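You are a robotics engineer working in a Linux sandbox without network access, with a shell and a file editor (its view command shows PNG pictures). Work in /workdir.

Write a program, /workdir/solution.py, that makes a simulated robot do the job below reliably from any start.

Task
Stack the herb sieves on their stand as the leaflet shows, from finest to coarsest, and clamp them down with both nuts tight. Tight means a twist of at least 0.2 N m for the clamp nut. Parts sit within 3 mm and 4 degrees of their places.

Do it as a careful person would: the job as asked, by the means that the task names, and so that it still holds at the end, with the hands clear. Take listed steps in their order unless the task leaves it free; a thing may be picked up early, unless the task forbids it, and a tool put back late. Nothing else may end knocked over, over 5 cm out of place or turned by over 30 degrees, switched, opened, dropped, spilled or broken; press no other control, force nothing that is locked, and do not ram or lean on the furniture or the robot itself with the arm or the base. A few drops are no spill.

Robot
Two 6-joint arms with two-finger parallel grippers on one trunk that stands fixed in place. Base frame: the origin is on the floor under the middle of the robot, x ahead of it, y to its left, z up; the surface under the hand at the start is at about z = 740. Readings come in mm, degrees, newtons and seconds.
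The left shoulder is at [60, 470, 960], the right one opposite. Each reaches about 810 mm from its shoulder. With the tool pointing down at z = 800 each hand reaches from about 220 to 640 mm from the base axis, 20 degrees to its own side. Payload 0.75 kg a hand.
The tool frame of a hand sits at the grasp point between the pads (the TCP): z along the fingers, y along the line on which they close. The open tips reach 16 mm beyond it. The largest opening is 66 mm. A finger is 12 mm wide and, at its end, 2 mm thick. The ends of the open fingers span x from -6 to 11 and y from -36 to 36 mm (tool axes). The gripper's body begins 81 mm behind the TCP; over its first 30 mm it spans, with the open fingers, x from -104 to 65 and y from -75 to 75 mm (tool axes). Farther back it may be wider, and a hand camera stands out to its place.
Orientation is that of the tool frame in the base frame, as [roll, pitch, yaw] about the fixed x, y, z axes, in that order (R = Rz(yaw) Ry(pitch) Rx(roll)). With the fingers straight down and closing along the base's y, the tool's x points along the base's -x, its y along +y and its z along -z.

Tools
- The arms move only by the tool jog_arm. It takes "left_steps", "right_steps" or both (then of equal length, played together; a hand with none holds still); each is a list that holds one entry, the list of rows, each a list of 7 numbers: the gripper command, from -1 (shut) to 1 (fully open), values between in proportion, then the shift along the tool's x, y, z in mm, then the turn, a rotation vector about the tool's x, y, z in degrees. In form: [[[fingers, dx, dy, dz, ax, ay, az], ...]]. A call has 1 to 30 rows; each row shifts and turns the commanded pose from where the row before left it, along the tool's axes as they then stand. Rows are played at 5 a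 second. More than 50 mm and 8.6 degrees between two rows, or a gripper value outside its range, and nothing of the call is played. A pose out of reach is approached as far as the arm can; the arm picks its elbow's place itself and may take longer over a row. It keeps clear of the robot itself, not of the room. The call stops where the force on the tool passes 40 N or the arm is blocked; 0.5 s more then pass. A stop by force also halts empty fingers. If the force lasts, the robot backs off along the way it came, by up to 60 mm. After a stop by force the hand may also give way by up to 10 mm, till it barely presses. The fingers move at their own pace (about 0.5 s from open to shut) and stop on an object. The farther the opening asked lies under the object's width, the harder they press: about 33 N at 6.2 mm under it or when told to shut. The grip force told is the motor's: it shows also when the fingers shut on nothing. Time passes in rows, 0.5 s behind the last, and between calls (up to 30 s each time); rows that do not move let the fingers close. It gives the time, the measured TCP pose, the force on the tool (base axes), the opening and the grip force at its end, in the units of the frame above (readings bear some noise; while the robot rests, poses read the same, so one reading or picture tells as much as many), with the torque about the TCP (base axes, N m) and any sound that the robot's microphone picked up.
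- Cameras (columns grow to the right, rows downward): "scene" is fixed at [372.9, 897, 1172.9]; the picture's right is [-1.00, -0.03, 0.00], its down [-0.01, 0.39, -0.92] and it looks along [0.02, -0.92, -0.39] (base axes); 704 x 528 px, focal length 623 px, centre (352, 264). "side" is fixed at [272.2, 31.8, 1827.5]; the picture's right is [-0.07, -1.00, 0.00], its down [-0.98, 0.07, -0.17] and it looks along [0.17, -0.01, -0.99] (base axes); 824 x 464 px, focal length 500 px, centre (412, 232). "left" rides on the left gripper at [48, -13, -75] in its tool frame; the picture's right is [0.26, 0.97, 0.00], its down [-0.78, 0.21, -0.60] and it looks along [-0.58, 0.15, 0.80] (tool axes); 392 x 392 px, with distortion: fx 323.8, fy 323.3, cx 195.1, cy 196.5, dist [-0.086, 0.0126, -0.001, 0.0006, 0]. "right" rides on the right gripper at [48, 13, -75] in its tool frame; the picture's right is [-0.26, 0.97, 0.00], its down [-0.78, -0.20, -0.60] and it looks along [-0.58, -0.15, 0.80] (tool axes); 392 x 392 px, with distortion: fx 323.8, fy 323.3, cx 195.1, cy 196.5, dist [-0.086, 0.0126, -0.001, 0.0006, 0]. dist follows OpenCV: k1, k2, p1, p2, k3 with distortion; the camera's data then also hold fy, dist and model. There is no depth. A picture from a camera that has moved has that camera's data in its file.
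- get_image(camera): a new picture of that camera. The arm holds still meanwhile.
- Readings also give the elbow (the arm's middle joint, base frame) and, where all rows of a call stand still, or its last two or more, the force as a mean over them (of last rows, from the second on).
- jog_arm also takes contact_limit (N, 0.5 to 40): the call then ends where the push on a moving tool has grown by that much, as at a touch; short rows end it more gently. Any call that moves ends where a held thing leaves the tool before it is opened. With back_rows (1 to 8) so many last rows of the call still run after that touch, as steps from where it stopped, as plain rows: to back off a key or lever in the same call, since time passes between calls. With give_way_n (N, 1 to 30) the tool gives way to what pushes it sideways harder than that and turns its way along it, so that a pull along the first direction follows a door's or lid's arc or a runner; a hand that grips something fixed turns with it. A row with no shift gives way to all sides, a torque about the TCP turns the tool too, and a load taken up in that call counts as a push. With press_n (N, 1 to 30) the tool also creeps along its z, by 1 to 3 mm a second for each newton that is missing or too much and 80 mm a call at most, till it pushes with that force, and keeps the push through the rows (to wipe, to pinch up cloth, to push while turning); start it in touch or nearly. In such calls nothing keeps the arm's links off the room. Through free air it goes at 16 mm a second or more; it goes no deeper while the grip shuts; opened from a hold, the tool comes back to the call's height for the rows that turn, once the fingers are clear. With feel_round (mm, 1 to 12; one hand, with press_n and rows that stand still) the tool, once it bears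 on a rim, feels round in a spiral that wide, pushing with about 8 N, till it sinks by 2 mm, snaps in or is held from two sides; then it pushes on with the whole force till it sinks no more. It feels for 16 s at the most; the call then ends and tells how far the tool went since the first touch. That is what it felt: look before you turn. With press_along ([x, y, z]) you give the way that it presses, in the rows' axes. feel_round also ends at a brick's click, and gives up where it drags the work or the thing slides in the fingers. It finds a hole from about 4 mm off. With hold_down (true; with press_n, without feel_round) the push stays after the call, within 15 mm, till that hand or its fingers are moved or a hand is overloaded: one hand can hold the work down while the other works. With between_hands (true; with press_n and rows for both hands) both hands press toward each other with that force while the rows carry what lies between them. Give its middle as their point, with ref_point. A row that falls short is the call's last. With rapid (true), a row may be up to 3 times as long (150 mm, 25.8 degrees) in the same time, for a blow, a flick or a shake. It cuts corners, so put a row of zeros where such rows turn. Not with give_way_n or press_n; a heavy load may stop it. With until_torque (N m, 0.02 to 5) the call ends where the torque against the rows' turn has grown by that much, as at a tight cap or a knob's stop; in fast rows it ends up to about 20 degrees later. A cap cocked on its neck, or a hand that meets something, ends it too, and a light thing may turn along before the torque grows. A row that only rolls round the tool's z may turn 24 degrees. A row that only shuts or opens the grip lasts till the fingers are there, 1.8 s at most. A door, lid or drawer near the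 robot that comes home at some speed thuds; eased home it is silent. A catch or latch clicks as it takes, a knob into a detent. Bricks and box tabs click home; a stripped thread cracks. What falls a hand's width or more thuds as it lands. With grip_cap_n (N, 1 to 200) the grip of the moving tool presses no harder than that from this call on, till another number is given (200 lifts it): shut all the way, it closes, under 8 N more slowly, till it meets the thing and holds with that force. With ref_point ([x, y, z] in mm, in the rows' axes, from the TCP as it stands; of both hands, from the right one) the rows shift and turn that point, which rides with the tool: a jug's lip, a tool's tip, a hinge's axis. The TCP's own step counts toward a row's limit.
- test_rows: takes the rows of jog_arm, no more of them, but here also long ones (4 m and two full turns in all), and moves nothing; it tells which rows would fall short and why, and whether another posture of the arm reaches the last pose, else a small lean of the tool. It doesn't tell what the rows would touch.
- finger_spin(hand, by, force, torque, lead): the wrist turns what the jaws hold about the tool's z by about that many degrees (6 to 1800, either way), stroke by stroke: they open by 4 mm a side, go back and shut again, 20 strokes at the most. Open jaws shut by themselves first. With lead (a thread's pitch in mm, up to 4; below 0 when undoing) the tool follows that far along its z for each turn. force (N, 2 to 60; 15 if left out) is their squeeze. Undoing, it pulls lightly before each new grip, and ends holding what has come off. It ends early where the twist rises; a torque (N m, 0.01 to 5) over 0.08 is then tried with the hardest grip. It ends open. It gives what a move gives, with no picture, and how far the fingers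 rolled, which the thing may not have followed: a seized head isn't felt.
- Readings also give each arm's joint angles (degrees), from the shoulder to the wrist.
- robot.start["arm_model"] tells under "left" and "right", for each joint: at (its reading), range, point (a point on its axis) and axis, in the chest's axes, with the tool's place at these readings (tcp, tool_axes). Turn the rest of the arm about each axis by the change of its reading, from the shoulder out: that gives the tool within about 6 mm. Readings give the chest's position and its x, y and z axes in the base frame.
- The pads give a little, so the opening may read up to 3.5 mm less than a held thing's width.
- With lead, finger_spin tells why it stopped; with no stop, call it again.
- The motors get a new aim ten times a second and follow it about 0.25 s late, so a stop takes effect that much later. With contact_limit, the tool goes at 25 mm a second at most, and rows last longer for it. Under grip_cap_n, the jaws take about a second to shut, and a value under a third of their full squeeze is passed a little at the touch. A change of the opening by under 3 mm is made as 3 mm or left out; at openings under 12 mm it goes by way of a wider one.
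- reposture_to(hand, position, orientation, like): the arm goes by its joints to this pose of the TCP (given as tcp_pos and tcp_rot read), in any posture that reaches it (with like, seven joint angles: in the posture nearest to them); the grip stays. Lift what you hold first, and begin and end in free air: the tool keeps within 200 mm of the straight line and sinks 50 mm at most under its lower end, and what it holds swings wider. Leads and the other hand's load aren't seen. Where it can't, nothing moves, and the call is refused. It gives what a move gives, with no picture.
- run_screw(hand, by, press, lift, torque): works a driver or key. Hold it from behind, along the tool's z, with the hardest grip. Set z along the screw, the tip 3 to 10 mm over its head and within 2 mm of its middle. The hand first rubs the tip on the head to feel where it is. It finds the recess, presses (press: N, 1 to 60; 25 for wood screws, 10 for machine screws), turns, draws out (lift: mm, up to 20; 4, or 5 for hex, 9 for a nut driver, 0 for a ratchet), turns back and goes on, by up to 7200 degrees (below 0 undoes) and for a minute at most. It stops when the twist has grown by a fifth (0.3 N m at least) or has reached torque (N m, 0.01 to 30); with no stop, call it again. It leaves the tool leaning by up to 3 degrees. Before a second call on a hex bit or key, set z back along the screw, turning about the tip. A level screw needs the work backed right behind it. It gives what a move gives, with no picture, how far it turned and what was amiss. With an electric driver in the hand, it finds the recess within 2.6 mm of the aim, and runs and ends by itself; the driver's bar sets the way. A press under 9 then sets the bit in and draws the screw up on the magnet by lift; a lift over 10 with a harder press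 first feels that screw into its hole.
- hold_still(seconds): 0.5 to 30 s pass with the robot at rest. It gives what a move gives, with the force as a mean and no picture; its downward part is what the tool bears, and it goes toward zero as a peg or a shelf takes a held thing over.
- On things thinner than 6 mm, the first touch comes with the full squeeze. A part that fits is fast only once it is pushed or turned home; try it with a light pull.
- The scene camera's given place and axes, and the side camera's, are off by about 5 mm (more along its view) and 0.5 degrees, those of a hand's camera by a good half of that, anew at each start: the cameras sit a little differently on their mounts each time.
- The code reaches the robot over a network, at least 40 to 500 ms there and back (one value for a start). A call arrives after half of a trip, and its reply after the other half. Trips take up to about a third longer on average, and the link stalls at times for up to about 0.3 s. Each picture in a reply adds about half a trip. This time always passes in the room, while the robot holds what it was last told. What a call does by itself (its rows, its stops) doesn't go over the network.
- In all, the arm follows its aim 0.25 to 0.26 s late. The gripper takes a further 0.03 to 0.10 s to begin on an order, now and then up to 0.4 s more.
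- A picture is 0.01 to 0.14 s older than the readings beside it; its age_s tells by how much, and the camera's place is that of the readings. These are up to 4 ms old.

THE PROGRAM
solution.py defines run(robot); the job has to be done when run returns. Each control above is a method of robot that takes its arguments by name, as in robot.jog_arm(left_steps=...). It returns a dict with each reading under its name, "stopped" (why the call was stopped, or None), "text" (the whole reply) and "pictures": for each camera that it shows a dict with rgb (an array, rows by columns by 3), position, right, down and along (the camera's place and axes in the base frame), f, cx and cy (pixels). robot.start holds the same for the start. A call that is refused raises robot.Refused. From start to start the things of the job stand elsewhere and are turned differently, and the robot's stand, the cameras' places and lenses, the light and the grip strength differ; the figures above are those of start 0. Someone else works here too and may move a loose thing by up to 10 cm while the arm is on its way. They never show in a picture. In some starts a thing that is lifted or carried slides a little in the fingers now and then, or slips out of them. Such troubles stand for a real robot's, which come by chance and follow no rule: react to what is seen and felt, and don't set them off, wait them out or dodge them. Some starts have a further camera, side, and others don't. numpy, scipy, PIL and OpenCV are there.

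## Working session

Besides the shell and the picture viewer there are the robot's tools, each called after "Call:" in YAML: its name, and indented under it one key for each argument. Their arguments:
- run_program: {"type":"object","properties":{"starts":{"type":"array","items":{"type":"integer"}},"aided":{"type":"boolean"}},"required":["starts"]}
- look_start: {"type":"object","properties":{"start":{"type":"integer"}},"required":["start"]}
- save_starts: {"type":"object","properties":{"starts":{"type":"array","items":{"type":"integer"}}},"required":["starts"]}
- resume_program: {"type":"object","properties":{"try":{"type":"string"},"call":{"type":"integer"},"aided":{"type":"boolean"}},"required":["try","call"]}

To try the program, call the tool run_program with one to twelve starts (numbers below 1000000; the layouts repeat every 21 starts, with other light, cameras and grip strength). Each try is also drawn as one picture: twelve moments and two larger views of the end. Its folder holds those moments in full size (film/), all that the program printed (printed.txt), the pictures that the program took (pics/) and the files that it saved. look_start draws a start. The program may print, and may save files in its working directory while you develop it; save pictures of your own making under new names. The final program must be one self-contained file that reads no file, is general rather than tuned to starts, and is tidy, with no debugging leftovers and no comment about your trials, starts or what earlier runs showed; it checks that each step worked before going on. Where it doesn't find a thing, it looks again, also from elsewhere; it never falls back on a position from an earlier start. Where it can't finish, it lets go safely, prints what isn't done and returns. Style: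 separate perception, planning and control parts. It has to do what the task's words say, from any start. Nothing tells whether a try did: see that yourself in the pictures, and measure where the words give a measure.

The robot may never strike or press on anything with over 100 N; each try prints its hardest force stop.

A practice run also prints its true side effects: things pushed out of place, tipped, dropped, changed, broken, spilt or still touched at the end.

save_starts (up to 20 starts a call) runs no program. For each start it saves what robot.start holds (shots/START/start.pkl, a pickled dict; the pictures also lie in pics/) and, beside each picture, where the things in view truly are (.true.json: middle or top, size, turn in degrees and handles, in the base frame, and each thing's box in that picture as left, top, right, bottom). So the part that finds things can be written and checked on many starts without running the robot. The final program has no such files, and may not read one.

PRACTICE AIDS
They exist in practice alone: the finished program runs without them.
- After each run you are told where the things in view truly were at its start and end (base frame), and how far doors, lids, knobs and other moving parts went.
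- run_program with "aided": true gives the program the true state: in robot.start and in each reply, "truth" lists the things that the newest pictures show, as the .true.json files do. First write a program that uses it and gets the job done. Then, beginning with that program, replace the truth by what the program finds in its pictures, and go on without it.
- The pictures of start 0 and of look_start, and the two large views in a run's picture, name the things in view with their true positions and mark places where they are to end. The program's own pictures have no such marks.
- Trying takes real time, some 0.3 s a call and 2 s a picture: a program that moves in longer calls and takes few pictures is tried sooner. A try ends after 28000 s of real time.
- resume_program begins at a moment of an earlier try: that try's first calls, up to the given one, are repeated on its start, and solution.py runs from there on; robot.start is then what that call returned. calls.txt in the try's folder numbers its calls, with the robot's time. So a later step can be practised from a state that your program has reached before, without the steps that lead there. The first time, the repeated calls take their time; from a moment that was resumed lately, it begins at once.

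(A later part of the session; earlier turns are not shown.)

```bash
cd /workdir && cat src/p2_plan.py
```

```text
# ---------------------------------------------------------------------------------------------
# Planning: the arm's kinematics and shape
# ---------------------------------------------------------------------------------------------

JOINT_AXES = (2, 1, 1, 0, 1, 0)
JOINT_LOW = np.array([-150.0, -60.0, 17.0, -120.0, 8.0, -165.0])
JOINT_HIGH = np.array([150.0, 69.7, 165.0, 120.0, 120.0, 165.0])
JOINT_SPARE = np.array([3.0, 0.6, 13.0, 8.0, 3.0, 8.0])  # what plans keep free for corrections
LINKS = [np.eye(4), np.eye(4),
         turn(1, ELBOW_SET) @ shift(z=UPPER_ARM) @ turn(1, -ELBOW_SET - 90), shift(x=FOREARM), np.eye(4), np.eye(4)]
FLANGE = turn(1, 90)
TOOL_DOWN = np.diag([-1.0, 1.0, -1.0, 1.0])
GAZE = unit(np.array([-0.42, 0.12, 0.9]))  # from the left camera through the gap between the open fingers


def tool_pose(place, heading, tilt):
    """The tool with its closing axis level. It points down, and by tilt outwards along heading."""
    return shift(*place) @ turn(2, heading) @ turn(1, -tilt) @ TOOL_DOWN


def joint_frames(shoulder, joints):
    frames = [shift(*shoulder)]
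    for link, axis, angle in zip(LINKS, JOINT_AXES, joints):
        frames.append(frames[-1] @ link @ turn(axis, angle))
    return frames[1:]


def forward(shoulder, joints):
    return joint_frames(shoulder, joints)[-1] @ FLANGE @ shift(z=HAND)


def backward(shoulder, tool):
    """The joints that bring the tool to a pose, with elbow and wrist bent the usual way; None if too far."""
    wrist = tool[:3, 3] - HAND * tool[:3, 2] - shoulder
    distance = np.linalg.norm(wrist)
    if not 60 < distance < UPPER_ARM + FOREARM - 0.5:
        return None
    at_shoulder = math.degrees(math.acos((UPPER_ARM ** 2 + distance ** 2 - FOREARM ** 2) / (2 * UPPER_ARM * distance)))
    at_elbow = math.degrees(math.acos((UPPER_ARM ** 2 + FOREARM ** 2 - distance ** 2) / (2 * UPPER_ARM * FOREARM)))
    swing = bearing(wrist)
    lift = math.degrees(math.acos(wrist[2] / distance)) - at_shoulder - ELBOW_SET
    bend = 180 - at_elbow + ELBOW_SET
    rest = (turn(2, swing) @ turn(1, lift + bend - 90)).T @ tool @ FLANGE.T
    return np.array([swing, lift, bend, bearing([-rest[2, 0], rest[1, 0]]),
                     math.degrees(math.acos(np.clip(rest[0, 0], -1, 1))), bearing([rest[0, 2], rest[0, 1]])])


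def finger_balls(opening):
    """Balls (x, y, z, radius) that fill the fingers, in the tool's frame."""
    balls = []
    for z in (13.5, 8, 1, -8, -19, -32, -46, -58):
        front, back, thickness = finger_section(z)
        radius = min(thickness / 2, 14.0)
        balls += [(x, side * (opening / 2 + radius), z, radius + 0.5)
                  for x in (front + radius, back - radius) for side in (1, -1)]
    return np.array(balls)


def body_balls(side):
    """Balls that fill the rest of the hand: the rail, both cameras and the wrist."""
    balls = [(x, y, -83, 18) for x in (-8, 8) for y in range(-60, 61, 20)]
    balls += [(x, y, -98, 13) for x in (-25, 25) for y in (-30, 0, 30)]
    balls += [(53, -13 * side, -80, 17), (32, -8 * side, -88, 10), (-50, 0, -128, 18), (-8, 0, -120, 35)]
    balls += [(-5, 0, -160, 43), (0, 0, -200, 43)] + [(x, y, z, 23) for x, z in ((-100, -118), (-78, -126)) for y in (-8, 8)]
    return np.array(balls, float)


def part_balls(kind):
    """Balls that fill a carried part, in its own frame."""
    if kind == "nut":
        return np.array([(0, 0, 9, 13.0)])
    if kind == "bar":
        return np.array([(x, 0, 25, 12.0) for x in range(-68, 69, 17)] + [(x, 0, 11, 12.0) for x in (-25, 25)])
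    return np.c_[circle(RING_RADIUS - 12, 12.0, 12)[0], np.full(12, 13.0)]


def moved_balls(matrix, balls):
    return np.c_[transform(matrix, balls[:, :3]), balls[:, 3]]


class Kinematics:
    """One arm's true geometry: the nominal one with the errors that the calibration finds."""

    def __init__(self, side, chest, mount):
        self.side, self.nominal_shoulder = side, chest + SHOULDER * [1, side, 1]
        self.base = Slack(20, 10, 10, 0, 0, 0)
        self.zeros = [Slack(0, 0, 0, *np.eye(3)[axis] * spread) for axis, spread in zip(JOINT_AXES, (1, 0.7, 0.7, 4, 4, 4))]
        self.mount = [Slack(2.5, 2.5, 2.5, 0.3, 0.3, 0.3), mount]
        self.body = body_balls(side)

    def slacks(self):
        return [self.base, *self.zeros, self.mount[0]]

    def shoulder(self):
        return self.nominal_shoulder + self.base.value[:3]

    def offsets(self):
        return np.array([zero.value[3 + axis] for zero, axis in zip(self.zeros, JOINT_AXES)])

    def chain(self, read_joints, read_tool, play):
        """The chain to the tool for one reading. Play is the slack that the calibration leaves in that posture."""
        chain = [shift(*self.nominal_shoulder), self.base]
        for link, axis, angle, zero in zip(LINKS, JOINT_AXES, read_joints, self.zeros):
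            chain += [link @ turn(axis, angle), zero]
        finer = inverse(forward(self.nominal_shoulder, read_joints)) @ read_tool
        return chain + [FLANGE, play, shift(z=HAND) @ finer]

    def tool(self, joints):
        return forward(self.shoulder(), joints)

    def solve(self, tool, spare=0.0):
        """The true joints for a tool pose, or None where they would come within spare of their limits."""
        joints = backward(self.shoulder(), tool)
        if joints is None:
            return None
        read = joints - self.offsets()
        return joints if (read > JOINT_LOW + spare).all() and (read < JOINT_HIGH - spare).all() else None

    def nearest(self, tool):
        """The true joints for a tool pose, drawn in a little if it is just out of reach."""
        inward = unit(self.shoulder() - transform(tool, (0, 0, -HAND)))
        for back in range(16):
            joints = self.solve(shift(*inward * back) @ tool)
            if joints is not None:
                return joints
        raise Failure("an arm cannot reach far enough")

    def balls(self, joints, opening, load=None):
        """The balls of the fingers with their load (balls in the tool's frame), and those of the hand and arm."""
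        frames = joint_frames(self.shoulder(), joints)
        tool = frames[-1] @ FLANGE @ shift(z=HAND)
        shoulder, elbow, wrist = (frames[k][:3, 3] for k in (1, 2, 3))
        limbs = [(*(wrist + (elbow - wrist) * t), 44 if t < 0.4 else 34) for t in np.linspace(0.15, 1, 7)]
        limbs += [(*(elbow + (shoulder - elbow) * t), 34) for t in (0.15, 0.3, 0.45, 0.6)]
        fingers = finger_balls(opening) if load is None else np.vstack([finger_balls(opening), load])
        return moved_balls(tool, fingers), np.vstack([moved_balls(tool, self.body), limbs])

    def gazing(self, target, distance, heading, tilt):
        """The tool pose from which the hand's camera sees a point between the fingers."""
        tool = tool_pose((0, 0, 0), heading, tilt)
        ahead = compose(self.mount)[:3, 3] + GAZE * [1, self.side, 1] * distance
        return shift(*(target - transform(tool, ahead))) @ tool


# ---------------------------------------------------------------------------------------------
# Planning: what stands in the way, and paths round it
# ---------------------------------------------------------------------------------------------

CELL = 10.0
GRID = np.stack(np.meshgrid(np.arange(150, 1000, CELL), np.arange(-900, 900, CELL), indexing="ij"), -1)
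PLATFORM_FRONT, PLATFORM_DROP = 195.0, 122.0  # the robot's platform, from the base axis and under the shoulders
OPEN_GROUND = 430.0  # nothing tall stands nearer to the robot than this
TALL = 280.0


def cell_of(places):
    cells = np.round((np.asarray(places)[..., :2] - GRID[0, 0]) / CELL).astype(int)
    return tuple(np.moveaxis(np.clip(cells, 0, np.array(GRID.shape[:2]) - 1), -1, 0))


class Thing:
    def __init__(self, kind, place):
        self.kind, self.place = kind, place
        self.aim, self.seat, self.lost = None, None, False  # its pose on the stand: to be, and once it is there
        self.failed = collections.Counter()  # how often each arm and grip has failed to bring it there

    def on_table(self):
        return self.place[2, 3] < TABLE + SKIRT_HEIGHT

    def posts(self):
        """Upright cylinders (x, y, radius, top) that cover the thing."""
        if self.kind == "bar":
            posts = [(x, 0, 15, BAR_TOP) for x in range(-70, 71, 14)]
        elif self.kind == "stand":
            posts = [(x, y, 26, PLATE_TOP + 5) for x in (-62, -21, 21, 62) for y in (-35, 0, 35)]
            posts += [(0, 0, SEAT_RADIUS, SEAT_TOP)] + [(x, 0, ROD_RADIUS, ROD_TOP) for x in (-ROD_OFFSET, ROD_OFFSET)]
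        elif self.kind == "lid":
            posts = [(0, 0, RING_RADIUS, LID_TOP), (0, 0, KNOB_RADIUS, KNOB_TOP)]
        else:
            posts = [(0, 0, NUT_RADIUS, NUT_HEIGHT) if self.kind == "nut" else (0, 0, RING_RADIUS, RING_HEIGHT)]
        posts = np.array(posts, float)
        return np.c_[transform(level(self.place), posts[:, :3] * [1, 1, 0])[:, :2], posts[:, 2], posts[:, 3] + self.place[2, 3]]


def posts_of(things):
    return np.vstack([thing.posts() for thing in things] + [[(-1e4, 0, 1, 0)]])


def gap_to_posts(balls, posts):
    aside = np.hypot(balls[:, None, 0] - posts[:, 0], balls[:, None, 1] - posts[:, 1]) - posts[:, 2]
    above = balls[:, None, 2] - posts[:, 3]
    return (np.where((aside > 0) & (above > 0), np.hypot(aside, above), np.maximum(aside, above)) - balls[:, None, 3]).min()


def gap_between(balls, others):
    return (np.linalg.norm(balls[:, None, :3] - others[:, :3], axis=2) - balls[:, None, 3] - others[:, 3]).min()


class World:
    """The things found so far, and which of the table is known to be clear."""

    def __init__(self):
        self.things = []
        self.to_edge = np.zeros(GRID.shape[:2])
        self.to_tall = OPEN_GROUND - GRID[..., 0]
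        self.tall_top = TABLE + ROD_TOP
        self.keep_clear = []  # where the stand is to pass

    def one(self, kind):
        return next((thing for thing in self.things if thing.kind == kind), None)

    def stack(self):
        """The things on the stand, from the top down."""
        return sorted((thing for thing in self.things if thing.seat is not None), key=lambda thing: -thing.seat[2, 3])

    def place_stand(self, place):
        self.one("stand").place = level(place)
        for thing in self.stack():
            thing.place = level(place) @ thing.seat

    def with_stand_at(self, place):
        """The world as it will be once the stand is at another place."""
        later = copy.copy(self)
        later.things = [copy.copy(thing) if thing.kind == "stand" or thing.seat is not None else thing for thing in self.things]
        later.place_stand(place)
        return later

    def map_table(self, views):
        """Takes for table what was seen as wood or lies by a known thing. The rest may be tall, like the leaflet."""
        floor = np.dstack([GRID, np.full(GRID.shape[:2], TABLE)])
        clear = np.zeros(GRID.shape[:2], bool)
        for view in views:
            pixels, ahead = view.pixels(floor), transform(inverse(compose(view.chain)), floor)[..., 2] > 50
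            clear |= ahead & view.shows(pixels) & (sample(cv2.blur(view.map("wood"), (5, 5)), pixels) > 0.7)
        for x, y, radius, _ in posts_of(self.things):
            clear |= np.hypot(GRID[..., 0] - x, GRID[..., 1] - y) < radius + 15
        unknown = ndimage.binary_opening(np.pad(~clear, 4, constant_values=True), np.ones((7, 7)))[4:-4, 4:-4]
        self.to_edge = ndimage.distance_transform_edt(~unknown) * CELL
        tall = unknown & (GRID[..., 0] > OPEN_GROUND)
        self.to_tall = (ndimage.distance_transform_edt(~tall) - ndimage.distance_transform_edt(tall)) * CELL
        self.tall_top = TABLE + TALL

    def free_spots(self, radius, without=()):
        """Places on the table with this much room round them."""
        posts = posts_of([thing for thing in self.things + self.keep_clear if thing not in without])
        room = (np.linalg.norm(GRID[:, :, None] - posts[:, :2], axis=3) - posts[:, 2]).min(2)
        return GRID[(np.minimum(room, self.to_edge - CELL) > radius) & (GRID[..., 0] > PLATFORM_FRONT + radius + 30)]


class Space:
    """The room that one arm has: the world and the other arm, less the things that its fingers are to touch."""

    def __init__(self, world, model, others, opening, load=None, touching=None, carried=None):
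        self.world, self.model, self.others, self.opening, self.load = world, model, others, opening, load
        things = [thing for thing in world.things if thing is not carried]
        self.posts = posts_of(things)
        rods = self.posts[self.posts[:, 2] == ROD_RADIUS]
        self.finger_posts = np.vstack([posts_of([thing for thing in things if thing not in (touching or ())]), rods])
        self.touches_table = touching is not None

    def gap(self, joints, loaded=True):
        """The least distance of the arm from anything."""
        fingers, body = self.model.balls(joints, self.opening, self.load if loaded else None)
        balls = np.vstack([fingers, body])
        low = body if self.touches_table else balls
        platform = np.maximum(balls[:, 0] - PLATFORM_FRONT, balls[:, 2] - self.model.nominal_shoulder[2] + PLATFORM_DROP)
        tall = np.maximum(self.world.to_tall[cell_of(balls)], balls[:, 2] - self.world.tall_top)
        gaps = [gap_to_posts(fingers, self.finger_posts), gap_to_posts(body, self.posts), (low[:, 2] - low[:, 3]).min() - TABLE,
                (np.minimum(platform - 10, tall) - balls[:, 3]).min()]
        if self.others is not None:
            gaps.append(gap_between(balls, self.others) - 15)
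        return min(gaps)

    def cost(self, tools, least=4.0):
        """How awkward a series of tool poses is; infinite if one is out of reach or too near to something.

        At the first pose the load is where it belongs, and may touch.
        """
        postures = [self.model.solve(tool, JOINT_SPARE) for tool in tools]
        if any(joints is None for joints in postures):
            return math.inf
        gap = math.inf
        for joints in postures:
            gap = min(gap, self.gap(joints, loaded=joints is not postures[0]))
            if gap < least:
                return math.inf
        _, lift, bend, roll, pitch, spin = postures[0]
        strain = np.array([1.8 * ramp(lift, 61, 69), 2.2 * ramp(bend, 62, 30), ramp(pitch, 35, 11), roll / 90, spin / 170])
        return strain @ strain + 3 * ramp(gap, 24, 0) ** 2

    def travel(self, start, end):
        """About how far the hand moves between two postures."""
        return float(np.linalg.norm((end - start) * [9, 8, 6, 2.5, 3.5, 2]))

    def route(self, start, goal, margin=22.0):
        """The postures to pass on a clear way from start to goal."""
        ends = [(joints, self.gap(joints) - 2) for joints in (start, goal)]

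        def clear(a, b):
            for t in np.linspace(0, 1, int(self.travel(a, b) / 18) + 2)[1:]:
                joints = a + (b - a) * t
                if self.gap(joints) < min(margin, *(gap + 0.12 * self.travel(end, joints) for end, gap in ends)):
                    return False
            return True

        if clear(start, goal):
            return [goal]
        nodes = [start, goal] + self.detours(start, goal)
        reached, edges = {}, [(0.0, 0.0, 0, 0)]
        while edges:
            _, length, node, before = heapq.heappop(edges)
            if node in reached or (node and not clear(nodes[before], nodes[node])):
                continue
            reached[node] = reached[before] + [nodes[node]] if node else []
            if node == 1:
                return reached[node]
            for other, joints in enumerate(nodes):
                total = length + self.travel(nodes[node], joints) + 40
                if other not in reached:
                    heapq.heappush(edges, (total + self.travel(joints, goal), total, other, node))
        if margin > 10:
            return self.route(start, goal, margin / 2)
        raise Failure("there is no clear way for the arm")

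    def detours(self, start, goal):
        """Postures above and behind the start, the goal and the middle of the way."""
        postures = []
        for joints in (start, goal, (start + goal) / 2):
            tool = self.model.tool(joints)
            inward = unit((self.model.shoulder() - tool[:3, 3]) * [1, 1, 0])
            for way, back, up in itertools.product((inward, [-1, 0, 0]), (0, 60, 150), (0, 40, 100, 180, 270)):
                posture = self.model.solve(shift(*np.multiply(way, back)) @ shift(z=up) @ tool)
                if posture is not None and (back or (up and way is inward)) and self.gap(posture) > 10:
                    postures.append(posture)
        return postures


# ---------------------------------------------------------------------------------------------
# Planning: grips
# ---------------------------------------------------------------------------------------------

GRASPS = {  # height of the fingertips, the part's top, the gripped width and the opening to come with
    "ring": (12.0, RING_HEIGHT, RING_RADIUS - RING_BORE, 22.0),
    "lid": (LID_TOP + 3.5, KNOB_TOP, 2 * KNOB_RADIUS, 42.0),
    "bar": (BEAM_BOTTOM - 4, BAR_TOP, BAR_WIDTH, 46.0),
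    "nut": (5.0, NUT_HEIGHT, 2 * NUT_RADIUS, 46.0)}
TILTS = (0, 10, 20, 28, 35, 41, 46, 51, 56)
LIFT = 50.0
UPWARD = [(0, 0, 22, 0), (0, 0, LIFT, 0)]
ENTRIES = {"bar": ROD_TOP - LEVELS["bar"] - BEAM_BOTTOM, "nut": ROD_TOP - LEVELS["nut"]}  # how far they slide down the rods
AWKWARD = 4.5  # a move that costs more is worth a change of hands


class Grip:
    """How a hand holds a kind of part. The side tells which wall of a ring is pinched, or puts a bar's grip off its middle."""

    def __init__(self, kind, tilt, side):
        self.kind, self.tilt, self.side = kind, tilt, side
        floor, top, self.width, self.opening = GRASPS.get(kind, GRASPS["ring"])
        tool = tool_pose((0, 0, 0), 0, tilt)
        z = np.linspace(FINGER_TIP, -30, 47)
        edges = transform(tool, np.vstack([np.c_[x, 0 * z, z] for x in finger_section(z)[:2]]))
        lowest = edges[edges[:, 2].argmin()]
        patch = edges[edges[:, 2] < lowest[2] + top - floor, 0]
        if kind in GRASPS:
            ahead, aside = (lowest[0] - 2) * ramp(tilt, 0, 30) + side * BAR_LENGTH / 5, 0
        else:
            ahead, aside = (patch.min() + patch.max()) / 2, side * (RING_RADIUS + RING_BORE) / 2
        self.tool = shift(-ahead, -aside, floor - lowest[2]) @ tool
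        self.cost = (tilt / 60) ** 2 + 1.5 * side * (kind == "bar")

    def at(self, place, heading):
        """The tool's pose on a part that stands at a place."""
        return level(place, place[2, 3]) @ turn(2, heading - yaw_of(place)) @ self.tool

    def load(self):
        return moved_balls(inverse(self.tool), part_balls(self.kind))

    def headings(self, model, place):
        if self.kind == "bar":
            return [yaw_of(place), yaw_of(place) + 180]
        if self.kind == "nut" and place[2, 3] > TABLE + BAR_TOP:  # the other hand is to look between the fingers
            return [bearing(model.shoulder() * [1, -1, 1] - place[:3, 3])]
        return bearing(place[:3, 3] - model.shoulder()) + np.arange(-72, 73, 8)

    def best(self, space, place, way):
        """The least awkward heading at a place, as (cost, tool pose). The way holds the steps off that pose."""
        tools = [self.at(place, heading) for heading in self.headings(space.model, place)]
        options = [(space.cost([tool] + [off(tool, step) for step in way]), tool) for tool in tools]
        return min(options, key=lambda option: option[0])

    def way_down(self):
        """The way to a part on the table. It begins where the hand's camera sees all of the part."""
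        return UPWARD + [(0, 0, LIFT, 0.9 * self.tilt)]


def grips_for(kind, mounting):
    """A nut is mounted from straight above, so that the wrist can turn it, and the bar by its middle."""
    tilts = (0,) if kind == "nut" and mounting else TILTS
    sides = (1, -1) if kind not in GRASPS else (0, 1) if kind == "bar" and not mounting else (0,)
    return [Grip(kind, tilt, side) for tilt in tilts for side in sides]


def off(tool, step):
    """A tool pose after a step: a shift in base axes, and a way back against its heading."""
    x, y, z, back = step
    return shift(x - back * tool[1, 1], y + back * tool[0, 1], z) @ tool


def way_in(kind, stand):
    """The steps off its seat that a part passes. The round parts come in between the rods, the others over them."""
    if kind in CLAMP:
        return [(0, 0, ENTRIES[kind] + up, 0) for up in (13, 32)]
    x, y, _ = stand[:3, 1] * -np.sign(stand[0, 1])
    return [(0, 0, 22, 0), (55 * x, 55 * y, 25, 0), (110 * x, 110 * y, 30, 0)]


class Move:
    """A plan to take a part from where it stands to a place: the arm, its grip and the tool's pose at both ends."""

    def __init__(self, cost, arm, grip, pick, drop, way):
        self.cost, self.arm, self.grip, self.pick, self.drop, self.way = cost, arm, grip, pick, drop, way

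    def waypoints(self):
        return [off(self.drop, step) for step in self.way]

    def balls(self):
        """The room that the arm takes up at the drop and on its way there."""
        model, postures = self.arm.model, [self.arm.model.solve(tool) for tool in [self.drop] + self.waypoints()]
        return np.vstack([balls for joints in postures for balls in model.balls(joints, self.grip.opening, self.grip.load())])


def plan_move(world, arms, thing, place, way, onto=()):
    """The easiest way to take a thing to a place with one grip. Its cost is infinite if there is none."""
    moves, under = [Move(math.inf, *[None] * 5)], [thing] + ([] if thing.on_table() else world.stack() + [world.one("stand")])
    for arm, grip in itertools.product(arms, grips_for(thing.kind, mounting=bool(onto))):
        cost, pick = grip.best(Space(world, arm.model, None, grip.opening, touching=under), thing.place, grip.way_down())
        if cost < math.inf:
            space = Space(world, arm.model, None, grip.opening, grip.load(), touching=onto, carried=thing)
            more, drop = grip.best(space, place, way)
            cost += more + grip.cost + 0.7 * thing.failed[arm.name, grip.tilt, grip.side]
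            moves.append(Move(cost, arm, grip, pick, drop, way))
    return min(moves, key=lambda move: move.cost)


def plan_mounting(world, arms, thing):
    stand = world.one("stand")
    return plan_move(world, arms, thing, stand.place @ thing.aim, way_in(thing.kind, stand.place), world.stack() + [stand])


def spots_for(world, thing, near, count=14):
    """Free spots on the table for a thing, some way apart, the nearest to a point first."""
    posts = thing.posts()
    spots = world.free_spots(np.hypot(*(posts[:, :2] - thing.place[:2, 3]).T).max() + posts[0, 2] + 16, [thing])
    chosen = []
    for spot in spots[np.argsort(np.linalg.norm(spots - near, axis=1))]:
        if len(chosen) < count and all(math.dist(spot, other) > 45 for other in chosen):
            chosen.append(spot)
    return chosen


def plan_spot(space, thing, grip, tool):
    """The nearest place where a held thing can be stood on the table."""
    for spot in spots_for(space.world, thing, tool[:2, 3] - [100, 0], 30):
        place = standing(*spot, yaw=yaw_of(tool @ inverse(grip.tool)))
        if grip.best(space, place, UPWARD)[0] < AWKWARD:
            return place
    raise Failure(f"there is no room to set the {thing.kind} down")


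def plan_relay(world, later, arms, thing, limit=math.inf):
    """A move to a free spot from which a thing will later be easy to mount; None if all cost more than the limit."""
    here, best, target = thing.place, None, later.one("stand").place @ thing.aim
    for spot in spots_for(world, thing, [400.0, (target[1, 3] + (thing.kind in CLAMP) * here[1, 3]) / 2]):
        for yaw in (90, 45, 135, 0) if thing.kind == "bar" else (0,):
            thing.place = between = standing(*spot, yaw=yaw)
            onward = plan_mounting(later, arms, thing).cost
            thing.place = here
            move = plan_move(world, arms, thing, between, UPWARD) if onward < limit else None
            if move and move.cost + onward < limit:
                best, limit = move, move.cost + onward
                if limit < AWKWARD:
                    return best
    return best


# ---------------------------------------------------------------------------------------------
# Planning: hands on the rods
# ---------------------------------------------------------------------------------------------

STATION = (375.0, 0.0)  # here each hand reaches the top of its own rod from straight above
ROD_OPENING, ROD_WAY = 28.0, (0, 0, 0, 55)
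ROD_GRIPS = ((70, 55), (70, 60), (85, 50), (85, 55), (85, 62), (85, 70), (105, 50), (105, 70))  # height and tilt


def own_rod(arm, stand):
    """The foot of the rod on an arm's side, in the stand's frame."""
    return shift(x=ROD_OFFSET * arm.model.side * np.sign(stand[1, 0]))


def plan_rod_grip(world, arm, places):
    """The tool's pose in the stand's frame that best holds the arm's own rod at all these places of the stand, or None."""
    stand = world.one("stand").place
    grips = [own_rod(arm, stand) @ tool_pose((0, 0, height), -heading * arm.model.side - yaw_of(stand), tilt) @ shift(-PAD_MIDDLE, 0, -6)
             for height, tilt in ROD_GRIPS for heading in range(35, 111, 5)]
    costs = np.array([grip[2, 3] / 50 for grip in grips])
    for place in places:
        later = world.with_stand_at(place)
        space = Space(later, arm.model, None, ROD_OPENING, touching=[thing for thing in later.stack() if thing.kind in CLAMP])
        for index in np.flatnonzero(costs < math.inf):
            costs[index] += space.cost([place @ grips[index], off(place @ grips[index], ROD_WAY)])
    return grips[costs.argmin()] if costs.min() < math.inf else None


def track(start, goal, count=8):
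    """The places that the stand passes on its way over the table."""
    step = difference(start, goal)
    return [standing(*(start[:2, 3] + step[:2] * t), yaw=yaw_of(start) + step[5] * t) for t in np.linspace(0, 1, count)]


def plan_haul(world, arms, goal):
    """The farthest place on the way to a goal that the stand can be drawn to without a change of grips, and those grips."""
    start = world.one("stand").place
    for place in track(start, goal, 5)[:0:-1]:
        grips = {arm: plan_rod_grip(world, arm, track(start, place, 3)) for arm in arms}
        if all(grip is not None for grip in grips.values()):
            return place, grips
    raise Failure("the hands cannot get at the rods")


def stand_between(grips, before):
    """Where the stand is, judged by the hands that hold its rods with these grips."""
    left, right = (transform(arm.tool() @ inverse(grip) @ own_rod(arm, before), (0, 0, grip[2, 3])) for arm, grip in grips.items())
    return standing(*(left + right)[:2] / 2, yaw=yaw_of(before) + wrap(bearing(left - right) - yaw_of(before), 180))


def over_nut(place, heading, centre=0.0):
    """The tool's pose that takes a nut on its rod deep between the fingers, so far along the pads."""
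    return tool_pose(transform(place, (0, 0, FINGER_TIP + 2.5)), heading, 0) @ shift(-centre)


def in_the_way(world, thing):
    mine, posts = thing.posts(), posts_of(world.keep_clear)
    return (np.linalg.norm(mine[:, None, :2] - posts[:, :2], axis=2) - mine[:, None, 2] - posts[:, 2]).min() < 10


def plan_gaze(space, target, distance, tilts, swings=range(-60, 61, 15)):
    """The easiest tool pose from which the hand's camera sees a point, or None. Swings are off the arm's own line."""
    ahead = bearing(target - space.model.shoulder())
    tools = [space.model.gazing(target, distance, ahead + swing * space.model.side, tilt) for swing in swings for tilt in tilts]
    costs = [space.cost([tool], least=20.0) for tool in tools]
    return tools[int(np.argmin(costs))] if min(costs) < math.inf else None
```

```bash
cd /workdir && cat src/p3_control.py
```

```text
# ---------------------------------------------------------------------------------------------
# Control: moving the soft arms
# ---------------------------------------------------------------------------------------------

FAST, STEADY, SLOW = 34.0, 14.0, 6.0  # mm in a row
ROW_TURN, ROWS_IN_CALL = 7.0, 30
SHUT = 0.0


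def read_pose(reply, name):
    roll, pitch, yaw = reply[f"{name}_tcp_rot"]
    return shift(*reply[f"{name}_tcp_pos"]) @ turn(2, yaw) @ turn(1, pitch) @ turn(0, roll)


def camera_pose(picture):
    u, _, v = np.linalg.svd(np.array([picture["right"], picture["down"], picture["along"]], float).T)
    return pose(u @ v, picture["position"])


class Friction:
    """How far the command must lead each joint: a bias, and a width in the direction of motion. A Kalman filter."""

    def __init__(self):
        self.state = np.array([(0, 0.2), (-0.4, 0.75), (-0.1, 0.35), (0, 0.15), (0, 0.15), (0, 0.25)])
        self.covariance = np.array([np.diag([0.5, 0.25 * width]) ** 2 for width in self.state[:, 1]])

    def lead(self, directions):
        return self.state[:, 0] + directions * self.state[:, 1]

    def forget(self, drift):
        self.covariance[:, 0, 0] += drift ** 2
        self.covariance[:, 1, 1] += (0.1 * drift) ** 2

    def learn(self, lead, directions):
        for joint in np.flatnonzero(np.abs(directions) == 1):
            seen, covariance = np.array([1, directions[joint]]), self.covariance[joint]
            gain = covariance @ seen / (seen @ covariance @ seen + 0.06 ** 2)
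            self.state[joint] += gain * (lead[joint] - seen @ self.state[joint])
            self.covariance[joint] = covariance - np.outer(gain, seen @ covariance)
        self.state[:, 1] = np.clip(self.state[:, 1], 0.03, 1.5)


class Arm:
    """One arm's readings and the pose last commanded. Postures and poses given to it are true ones, not read ones."""

    def __init__(self, name, start):
        mount = inverse(read_pose(start, name)) @ camera_pose(start["pictures"][name])
        self.name, self.friction = name, Friction()
        self.model = Kinematics(1 if name == "left" else -1, np.array(start["chest position"], float), mount)
        self.note(start)
        self.command, self.asked_opening, self.directions = self.read_tool, WIDE_OPEN, np.zeros(6)
        self.wood, self.play = None, None

    def note(self, reply):
        self.read_tool, self.opening = read_pose(reply, self.name), reply[f"{self.name}_opening"]
        self.read_joints = backward(self.model.nominal_shoulder, self.read_tool)
        if self.read_joints is None:
            side = self.model.side
            self.read_joints = np.delete(reply[f"{self.name}_joint angles"], 2) * [-side, 1, 1, -side, 1, -side]

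    def joints(self):
        return self.read_joints + self.model.offsets()

    def tool(self):
        return self.model.tool(self.joints())

    def balls(self):
        return np.vstack(self.model.balls(self.joints(), self.opening))

    def finger_hulls(self):
        return [transform(self.tool(), finger_hull(self.opening, side)) for side in (1, -1)]

    def chain(self, read_tool):
        """The chain to the tool. Pictures taken while the arm stays put share one play."""
        self.play = self.play or Slack(0.7, 0.7, 0.7, 0.16, 0.16, 0.16)
        return self.model.chain(self.read_joints, read_tool, self.play)

    def row(self, step=(0,) * 6):
        return [2 * self.asked_opening / WIDE_OPEN - 1, *map(float, step)]

    def rows(self, postures):
        """The rows that take the arm through these postures, each joint's command leading it by its friction."""
        rows, before, self.play = [], self.joints(), None
        for joints in postures:
            self.directions, before = np.clip((joints - before) / 0.02, -1, 1), joints
            asked = forward(self.model.nominal_shoulder, joints - self.model.offsets() + self.friction.lead(self.directions))
            step = inverse(self.command) @ asked
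            parts = 1 + int(max(np.linalg.norm(step[:3, 3]) / 49, np.linalg.norm(rotation_vector(step)) / 8.5))
            for left in range(parts, 0, -1):
                step = inverse(self.command) @ asked
                step = np.r_[step[:3, 3], rotation_vector(step)] / left
                rows.append(self.row(step))
                self.command = self.command @ nudge(step)
        return rows

    def learn(self, travel):
        """After a move in free air, compares the command with the reading."""
        asked = backward(self.model.nominal_shoulder, self.command)
        self.friction.forget(0.04 + min(0.5, 0.01 * travel))
        if asked is None or np.abs(asked - self.read_joints - self.friction.lead(self.directions)).max() > 3.0:
            self.restart(self.directions)
        else:
            self.friction.learn(asked - self.read_joints, self.directions)

    def restart(self, directions=0.0):
        """Takes the command from the reading, where the robot has not kept the one that it was given."""
        self.command = forward(self.model.nominal_shoulder, self.read_joints + self.friction.lead(directions))
        self.friction.forget(0.5)

    def line(self, goal):
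        """The postures along a straight line from the present pose."""
        start = self.tool()
        step = difference(start, goal)
        postures = []
        for t in np.linspace(0, 1, int(np.linalg.norm(step[:3]) / 10) + 2)[1:]:
            tool = nudge(np.r_[0, 0, 0, step[3:] * t]) @ start
            tool[:3, 3] = start[:3, 3] + step[:3] * t
            postures.append(self.model.nearest(tool))
        return postures

    def correction(self, error, point, tolerances):
        """The joint step that best removes a small error at a point that rides on the tool.

        No joint stops just where it should, so only those are moved that are worth that risk.
        """
        joints, here = self.joints(), self.tool() @ point
        levers = np.array([difference(here, self.model.tool(joints + step) @ point) for step in np.eye(6) * 0.1]).T
        levers, error = 10 * levers / tolerances[:, None], error / tolerances
        risks = (levers ** 2).sum(0) * (0.05 + 0.12 * self.friction.state[:, 1]) ** 2
        options = []
        for chosen in list(itertools.product((0, 1), repeat=6))[1:]:
            some = levers * chosen
            step = np.linalg.solve(some.T @ some + 0.02 * np.eye(6), some.T @ error)
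            options.append((((some @ step - error) ** 2).sum() + risks @ chosen, step))
        return min(options, key=lambda option: option[0])[1]


def paced(paths, speed):
    """For each arm one posture per row along its path, all in step and with a gentle start and end."""
    fine, lengths = {}, {}
    for arm, postures in paths.items():
        corners = [arm.joints(), *postures]
        pieces = np.linspace(0, 1, max(1, 12 // len(postures)) + 1)[1:]
        fine[arm] = np.array([corners[0]] + [a + (b - a) * t for a, b in zip(corners, corners[1:]) for t in pieces])
        tools = [arm.model.tool(joints) for joints in fine[arm]]
        steps = np.array([difference(a, b) for a, b in zip(tools, tools[1:])])
        rows = np.maximum(np.linalg.norm(steps[:, :3], axis=1) / speed, np.linalg.norm(steps[:, 3:], axis=1) / min(ROW_TURN, speed / 2))
        lengths[arm] = np.r_[0, np.cumsum(rows + 1e-6)]
    count = math.ceil(max(length[-1] for length in lengths.values())) + 2
    pace = np.minimum(np.minimum(np.arange(count) + 0.5, count - np.arange(count) - 0.5), 2)
    shares = np.cumsum(pace) / pace.sum()
    return {arm: np.array([np.interp(shares * lengths[arm][-1], lengths[arm], joint) for joint in fine[arm].T]).T for arm in paths}


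class Rig:
    """Both arms and their cameras."""

    def __init__(self, robot):
        self.robot = robot
        self.arms = [Arm(name, robot.start) for name in ("left", "right")]

    def other(self, arm):
        return self.arms[arm is self.arms[0]]

    def call(self, tool, **arguments):
        try:
            reply = getattr(self.robot, tool)(**arguments)
        except self.robot.Refused as refusal:
            for arm in self.arms:
                arm.restart()
            raise Failure(f"a call was refused: {refusal}") from refusal
        for arm in self.arms:
            arm.note(reply)
        return reply

    def play(self, rows):
        """Plays each arm's rows. A stop by force is a failure."""
        count = max(map(len, rows.values()))
        rows = {arm: own + [arm.row()] * (count - len(own)) for arm, own in rows.items()}
        for first in range(0, count, ROWS_IN_CALL):
            reply = self.call("jog_arm", **{f"{arm.name}_steps": [own[first:first + ROWS_IN_CALL]] for arm, own in rows.items()})
            if reply["stopped"]:
                for arm in rows:
                    arm.restart()
                raise Failure(f"a move was stopped: {reply['stopped']}")

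    def step(self, postures, free=True):
        """Goes through one posture per row. Free says that the hands end up touching nothing."""
        starts = {arm: arm.joints() for arm in postures}
        self.play({arm: arm.rows(own) + [arm.row()] for arm, own in postures.items()})
        if free:
            for arm, start in starts.items():
                arm.learn(np.abs(arm.joints() - start).max())

    def move(self, paths, speed=FAST, free=True):
        self.step(paced(paths, speed), free)

    def slide(self, arm, goal, speed=STEADY, free=True):
        self.move({arm: arm.line(goal)}, speed, free)

    def settle(self, arm, goal, point, tolerances, tries=8):
        """Works the tool onto a goal, till a point that rides on it is within the tolerances (shift and turn)."""
        for left in range(tries, -1, -1):
            error = difference(arm.tool() @ point, goal @ point)
            if within(error, tolerances):
                return True
            if left:
                self.step({arm: [arm.joints() + arm.correction(error, point, np.array(tolerances, float))]})
        return False

    def roll(self, arm, angle, pace, centre=0.0, **limit):
        """Turns the wrist clockwise, about a line that lies so far along the pads.

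        Gives the twist that it meets at the end (N m), or None if it was stopped on the way.
        """
        count = math.ceil(abs(angle) / pace) or 1
        rows = [arm.row((0, 0, 0, 0, 0, angle / count))] * count + [arm.row()] * 2
        about = {"ref_point": [centre, 0.0, 0.0]} if centre else {}
        reply = self.call("jog_arm", **{f"{arm.name}_steps": [rows]}, **about, **limit)
        arm.command, arm.play = arm.command @ shift(centre) @ turn(2, angle) @ shift(-centre), None
        if reply["stopped"]:
            arm.restart()
            return None
        return -float(np.dot(reply[f"{arm.name}_wrist_torque"], arm.tool()[:3, 2]))

    def set_fingers(self, arms, opening):
        for arm in arms:
            arm.asked_opening = opening
        self.play({arm: [arm.row()] * 2 for arm in arms})

    def picture(self, arm):
        """A picture from a hand's camera, with the chain that leads to that hand and the fingers' opening."""
        picture = self.robot.get_image(camera=arm.name)["pictures"][arm.name]
        return picture, arm.chain(camera_pose(picture) @ inverse(arm.model.mount[1])), arm.opening

    def view(self, arm, taken=None):
        picture, hand, opening = taken or self.picture(arm)
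        return View(picture, arm.wood, hand, arm.model.mount, opening)
```

```bash
cd /workdir && sed -n 1,330p src/p4_job.py
```

```text
# ---------------------------------------------------------------------------------------------
# The job: looking
# ---------------------------------------------------------------------------------------------

SURVEY = [  # left-hand poses (place, heading, tilt) that look over the table from well above the rods
    ((300, 250, 1080), 0, -10), ((300, 130, 1060), -30, -10), ((400, 200, 1060), -30, 20), ((480, 170, 1030), 60, 10),
    ((420, 330, 1070), 0, 15), ((520, 420, 1020), -70, 20), ((420, 440, 1060), 15, -5), ((300, 470, 1080), 20, -10)]
REST = ((290, 400, 1020), 0, 10)
SLIPS = [(0, 0, slid, 0, swung, 0) for slid, swung in ((0, 0), (0, 12), (0, -12), (5, 0), (5, 12), (5, -12), (0, 24), (0, -24))]
SLIDE = (2.5, 0.7, 2.5, 2, 6, 2)  # how a part may sit off its place in the fingers
ALIGNED = {  # how exactly a part must hover over its seat (shift and turn)
    "ring": (0.6, 0.6, 1.2, 1.0, 1.0, 6.0), "bar": (0.4, 0.4, 1.2, 0.8, 0.8, 0.3), "nut": (0.4, 0.4, 1.2, 1.2, 1.2, 10.0)}
SEATED = np.array((2.8, 2.8, 1.8, 2.2, 2.2, 90.0))
NUT_OPENING, STROKE = 50.0, 300.0
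TIGHT, TIGHT_ENOUGH = 0.34, 0.29  # N m as the wrist reads it, of which its own friction makes some 0.05
TRIES = 6


def mirrored(arm, place, heading, tilt):
    side = arm.model.side
    return tool_pose((place[0], place[1] * side, place[2]), heading * side, tilt)


def above(matrix, height):
    return shift(z=height) @ matrix


class Job:
    def __init__(self, robot):
        self.rig, self.world = Rig(robot), World()
        self.arms = self.rig.arms
        self.held = {arm: None for arm in self.arms}
        self.home = None  # where the stand stood before it was drawn near

    def space(self, arm, others=None):
        """The room that an arm has to travel in."""
        thing, grip = self.held[arm] or (None, None)
        others = self.rig.other(arm).balls() if others is None else others
        return Space(self.world, arm.model, others, max(arm.opening, 3), grip and grip.load(), None, thing)

    def work_space(self, arm, touching=()):
        """The room that an arm has to put down what it holds. The other arm can get out of the way."""
        thing, grip = self.held[arm]
        return Space(self.world, arm.model, None, grip.opening, grip.load(), touching, thing)

    def travel(self, arm, tool):
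        """Goes to a tool pose by a clear way. The other arm makes room if it has to."""
        goal, other = arm.model.solve(tool), self.rig.other(arm)
        if goal is None:
            raise Failure(f"the {arm.name} arm cannot reach far enough")
        self.make_room(other, np.vstack(arm.model.balls(goal, WIDE_OPEN)))
        for joints in self.space(arm).route(arm.joints(), goal):
            self.rig.move({arm: [joints]}, FAST * (0.7 if self.held[arm] else 1))

    def make_room(self, arm, balls):
        on_a_rod = arm.asked_opening == SHUT and not self.held[arm]
        if gap_between(arm.balls(), balls) < 30 and not on_a_rod:
            self.rest(arm)

    def rest(self, arm):
        for joints in self.space(arm).route(arm.joints(), arm.model.solve(mirrored(arm, *REST))):
            self.rig.move({arm: [joints]})

    def survey(self):
        """Looks over the table with both hands, finds the things and calibrates the arms on them."""
        taken = {arm: [] for arm in self.arms}
        for look in SURVEY:
            self.rig.move({arm: [arm.model.solve(mirrored(arm, *look))] for arm in self.arms})
            for arm in self.arms:
                taken[arm].append(self.rig.picture(arm))
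        views, fingers, slacks = [], [], []
        for arm in self.arms:
            arm.wood = wood_colour([picture["rgb"] for picture, _, _ in taken[arm]])
            views += [self.rig.view(arm, picture) for picture in taken[arm]]
            fingers.append(sight_fingers(views[-len(SURVEY):]))
            slacks += arm.model.slacks() + fingers[-1].chain[-1:]
        calibrate(views, slacks, fingers, SIEVES, calibrated=False)
        for closer in (True, False):
            self.world.things = [Thing(kind, place) for kind, place, _ in calibrate(views, slacks, fingers, SHAPES, True)]
            self.world.map_table(views)
            if closer:
                views += [view for arm in self.arms for view in self.close_views(arm)]
        for kind in (collections.Counter([*SHAPES, "nut"]) - collections.Counter(t.kind for t in self.world.things)).elements():
            thing = Thing(kind, standing(OPEN_GROUND, 0))
            self.search(thing)
            self.world.things.append(thing)
            self.world.map_table(views)

    def close_views(self, arm):
        """Views of the nearest things from low down and from all sides, in postures like those of the work."""
        things = [thing for thing in self.world.things if thing.kind in SIEVES + ("stand",)]
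        things.sort(key=lambda thing: np.linalg.norm(thing.place[:3, 3] - [450, 150 * arm.model.side, TABLE]))
        looks = [((0, 10), (-60, -45)), ((35, 45), (30, 45)), ((0, 10), (45, 60)), ((35, 45), (-45, -30)), ((20, 30), (-15, 0, 15))]
        views = []
        for tilts, swings in looks:
            for thing in things[len(views) % 3:][:4]:
                tool = plan_gaze(self.space(arm), thing.place[:3, 3] + [0, 0, 20], 210, tilts, swings)
                if tool is not None:
                    self.travel(arm, tool)
                    views.append(self.rig.view(arm))
                    break
        self.rest(arm)
        return views

    def confirm(self, arm, thing):
        """Whether a thing close under the hand is still in its place, which is then known more exactly."""
        slack = Slack(3, 3, 0.7, 0.3, 0.3, 2 * (thing.kind in OBLONG))
        sighting = Sighting(self.rig.view(arm), DETAILS[thing.kind], [thing.place, slack])
        home_in([sighting], [slack], 16)
        report("confirm", thing.kind, [sighting], place_of(sighting))
        if shown_well(sighting):
            thing.place = level(place_of(sighting)) if thing.on_table() else place_of(sighting)
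        return shown_well(sighting)

    def spot(self, arm, thing):
        """Looks for a thing anywhere on the table from where the hand is, and notes its place."""
        if thing.kind == "stand" and self.world.stack():
            place = find_stack(self.rig.view(arm), self.seats())
            if place is not None:
                self.world.place_stand(place @ turn(2, 180 * round((yaw_of(thing.place) - yaw_of(place)) / 180)))
            return place is not None
        twins = [other for other in self.world.things if other is not thing and other.kind == thing.kind]
        seen = [sighting for _, sighting in detect(self.rig.view(arm), [thing.kind])
                if all(apart(place_of(sighting), twin.place) > 20 for twin in twins)]
        if seen:
            thing.place = level(place_of(max(seen, key=Sighting.hits)))
        return bool(seen)

    def search(self, thing):
        """Looks for a thing round its last place, then all over the table."""
        arms = sorted(self.arms, key=lambda arm: -arm.model.side * thing.place[1, 3])
        for arm in arms:
            self.rig.set_fingers([arm], WIDE_OPEN)
            tools = [plan_gaze(self.space(arm), thing.place[:3, 3], 340, (0, 15, 30), swings) for swings in ((-45, -30), (0,), (30, 45))]
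            for tool in [tool for tool in tools if tool is not None] + [mirrored(arm, *look) for look in SURVEY]:
                self.travel(arm, tool)
                if self.spot(arm, thing):
                    return
        raise Failure(f"the {thing.kind} is not to be found")

    # -----------------------------------------------------------------------------------------
    # The job: taking and setting down
    # -----------------------------------------------------------------------------------------

    def take(self, thing, move):
        """Grips a thing on the table and lifts it."""
        arm, grip, planned = move.arm, move.grip, thing.place
        self.rig.set_fingers([arm], grip.opening)
        self.travel(arm, off(move.pick, grip.way_down()[-1]))
        if not self.confirm(arm, thing):
            self.search(thing)
            if apart(thing.place, planned) > 6:
                raise Failure(f"the {thing.kind} has moved")
            self.rig.set_fingers([arm], grip.opening)
            self.travel(arm, off(move.pick, grip.way_down()[-1]))
        turned_by = wrap(yaw_of(thing.place) - yaw_of(planned), 180) * (thing.kind == "bar")
        tool = grip.at(thing.place, yaw_of(move.pick @ inverse(grip.tool)) + turned_by)
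        self.rig.slide(arm, above(tool, 22))
        self.rig.settle(arm, above(tool, 22), np.eye(4), (1.5, 1.5, 3, 2, 2, 2), 3)
        self.rig.slide(arm, tool, SLOW)
        self.rig.settle(arm, tool, np.eye(4), (1.0, 1.0, 1.2, 1.2, 1.2, 1.2), 4)
        self.rig.set_fingers([arm], SHUT)
        self.held[arm] = thing, grip
        self.check_grip(arm)
        self.rig.slide(arm, above(tool, LIFT))
        self.check_grip(arm)

    def holds(self, arm):
        _, grip = self.held[arm]
        return max(1.0, grip.width - 4) < arm.opening < grip.width + 3

    def check_grip(self, arm):
        if not self.holds(arm):
            raise Failure(f"the {arm.name} hand does not hold the {self.held[arm][0].kind}")

    def in_hand(self, arm):
        """The held part's pose in the tool's frame, as the hand's own camera sees it."""
        (thing, grip), view, slack = self.held[arm], self.rig.view(arm), Slack(*SLIDE)
        sighting = Sighting(view, DETAILS[thing.kind], view.hand + [slack, inverse(grip.tool)])
        home_in_from(SLIPS, [sighting], slack)
        report("hand", thing.kind, [sighting], place_of(sighting))
        return compose(sighting.chain[-2:]) if shown_well(sighting, share=0.6, least=15) else inverse(grip.tool)

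    def let_go(self, arm, opening):
        self.rig.set_fingers([arm], opening)
        self.held[arm] = None
        self.rig.slide(arm, above(arm.tool(), 22), SLOW)

    def set_down(self, arm, place):
        """Stands the held thing on the table."""
        thing, grip = self.held[arm]
        cost, tool = grip.best(self.work_space(arm), place, UPWARD)
        if cost == math.inf:
            raise Failure(f"the {thing.kind} cannot be set down there")
        self.travel(arm, above(tool, LIFT))
        self.check_grip(arm)
        thing.place = level(tool @ inverse(grip.tool))
        holding = self.in_hand(arm)
        tool = thing.place @ inverse(holding)
        self.rig.slide(arm, above(tool, 8))
        self.rig.settle(arm, above(tool, 8), holding, (3, 3, 1.5, 1.5, 1.5, 5), 3)
        self.rig.slide(arm, above(tool, -1), SLOW, free=False)
        self.let_go(arm, grip.opening)
        self.rig.slide(arm, above(tool, LIFT))

    def put_aside(self, arm):
        """Stands the held thing on the nearest free spot."""
        thing, grip = self.held[arm]
        self.set_down(arm, plan_spot(self.work_space(arm), thing, grip, arm.tool()))

    # -----------------------------------------------------------------------------------------
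    # The job: stacking
    # -----------------------------------------------------------------------------------------

    def post_watcher(self, watcher, target, others):
        """Brings a free hand to where it sees a target from the side, clear of the balls that the other arm will fill."""
        self.rig.set_fingers([watcher], WIDE_OPEN)
        for distance in (190, 220, 260, 320):
            tool = plan_gaze(self.space(watcher, others), target, distance, (30, 38), range(-40, 41, 10))
            if tool is not None:
                self.travel(watcher, tool)
                return
        raise Failure("there is no place from which to watch the stack")

    def seats(self, without=None):
        return [(thing.kind, thing.seat) for thing in self.world.stack() if thing is not without]

    def watch_stack(self, height):
        """Brings both hands to where they see the stack at a height over the table."""
        target = transform(self.world.one("stand").place, (0, 0, height))
        for arm in self.arms:
            self.post_watcher(arm, target, np.array([[target[0] - back, target[1] - 90 * arm.model.side, target[2] + back, 70] for back in (100, 200)]))

    def stack_fit(self, arms, without=None):
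        """A fit, still to be done, of the stack to new views from these hands."""
        views = [self.rig.view(arm) for arm in arms]
        views = [view.behind(*self.rig.other(arm).finger_hulls()) for arm, view in zip(arms, views)]
        return StackFit(views, self.world.one("stand").place, self.seats(without))

    def sight_stand(self, arms):
        seen = self.stack_fit(arms)
        good = seen.find()
        report("stand", "stand", seen.sightings, compose(seen.stand))
        if not good:
            self.world.one("stand").lost = True
            raise Failure("the stand is not in its place")
        self.world.place_stand(compose(seen.stand))

    def sight_held(self, arm, shapes=DETAILS):
        """Fits the stack and the part held over it to new views from both hands."""
        thing, grip = self.held[arm]
        self.check_grip(arm)
        seen, slack = self.stack_fit([arm, self.rig.other(arm)]), Slack(*SLIDE)
        good = seen.find((thing.kind, shapes[thing.kind], seen.views[0].hand + [slack, inverse(grip.tool)]), slack, SLIPS)
        report("held", thing.kind, seen.sightings, seen.place(), "stand", compose(seen.stand))
        if not good:
            raise Failure(f"the {thing.kind} does not show over the stand")
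        self.world.place_stand(compose(seen.stand))
        return seen

    def steer(self, arm, seen, goal, tolerances=None):
        """Brings the held part from where it was seen to a goal in the stand's frame. Without tolerances, it touches."""
        holding = inverse(arm.tool()) @ seen.place()
        tool = compose(seen.stand) @ goal @ inverse(holding)
        if tolerances is None:
            self.rig.slide(arm, tool, SLOW / 2, free=False)
            return
        if np.linalg.norm(difference(arm.tool(), tool)) > 4:
            self.rig.slide(arm, tool, SLOW)
        self.rig.settle(arm, tool, holding, tolerances)

    def hover(self, arm, goal, tolerances):
        """Steers the held part till the cameras show it at a goal in the stand's frame."""
        seen = self.sight_held(arm)
        for _ in range(3):
            if within(difference(seen.on_stand(), goal), tolerances * 1.6):
                break
            self.steer(arm, seen, goal, tolerances)
            seen = self.sight_held(arm)
        return seen

    def insert(self, arm, seat):
        """Lowers the held part, which is just over the stack, into its seat."""
        kind = self.held[arm][0].kind
        entry, aligned = ENTRIES.get(kind, SKIRT_HEIGHT), np.array(ALIGNED.get(kind, ALIGNED["ring"]))
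        for _ in range(4):
            seen = self.sight_held(arm)
            yaw = yaw_of(seen.on_stand())
            goal = seat @ turn(2, yaw - wrap(yaw, 180) * (kind == "bar"))
            if kind in STACK_ORDER[1:]:
                goal[:2, 3] = 0.4 * seen.on_stand(1)[:2, 3]
            self.steer(arm, seen, above(goal, entry + 9), aligned * 3)
            seen = self.hover(arm, above(goal, entry + 3), aligned)
            for height in [entry - 6] * (kind in CLAMP) + [-0.5]:
                self.steer(arm, seen, above(goal, height))
                seen = self.sight_held(arm, NESTED)
                reached = seen.on_stand()
                note("  in", difference(goal, reached))
                rim = NUT_RADIUS if kind == "nut" else RING_RADIUS
                if reached[2, 3] + rim * math.sin(math.radians(lean_of(reached))) > seat[2, 3] + height + 5:
                    break
            else:
                return
            self.rig.slide(arm, above(arm.tool(), seat[2, 3] + entry + 12 - reached[2, 3]), SLOW)
        raise Failure(f"the {kind} does not go in")

    def sight_part(self, thing, seat, arms, slack):
        """Fits the stack, with a part that lies near a seat on it, to new views. Gives the fit, or None."""
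        seen = self.stack_fit(arms, without=thing)
        good = seen.find((thing.kind, NESTED[thing.kind], seen.stand + [seat, slack]), slack, SLIPS[:1])
        report("seated", thing.kind, seen.sightings, seen.place(), "stand", compose(seen.stand))
        if good:
            self.world.place_stand(compose(seen.stand))
        return seen if good else None

    def spot_on_stack(self, thing, arms):
        """Looks for a part that was let go over its seat. Notes where it lies, and whether it sits right."""
        for loose in (1, 2.5):
            seen = self.sight_part(thing, thing.aim, arms, Slack(*np.array((2, 2, 2.5, 2.5, 2.5, thing.kind == "bar")) * loose))
            if seen:
                thing.place = seen.place()
                thing.seat = thing.aim.copy() if within(difference(thing.aim, seen.on_stand()), SEATED) else None
                return True
        return False

    def carry(self, thing, move):
        """Takes a thing to another spot on the table."""
        note("carry", thing.kind, move.arm.name, move.grip.tilt, move.drop[:2, 3])
        self.take(thing, move)
        self.set_down(move.arm, move.drop @ inverse(move.grip.tool))
```

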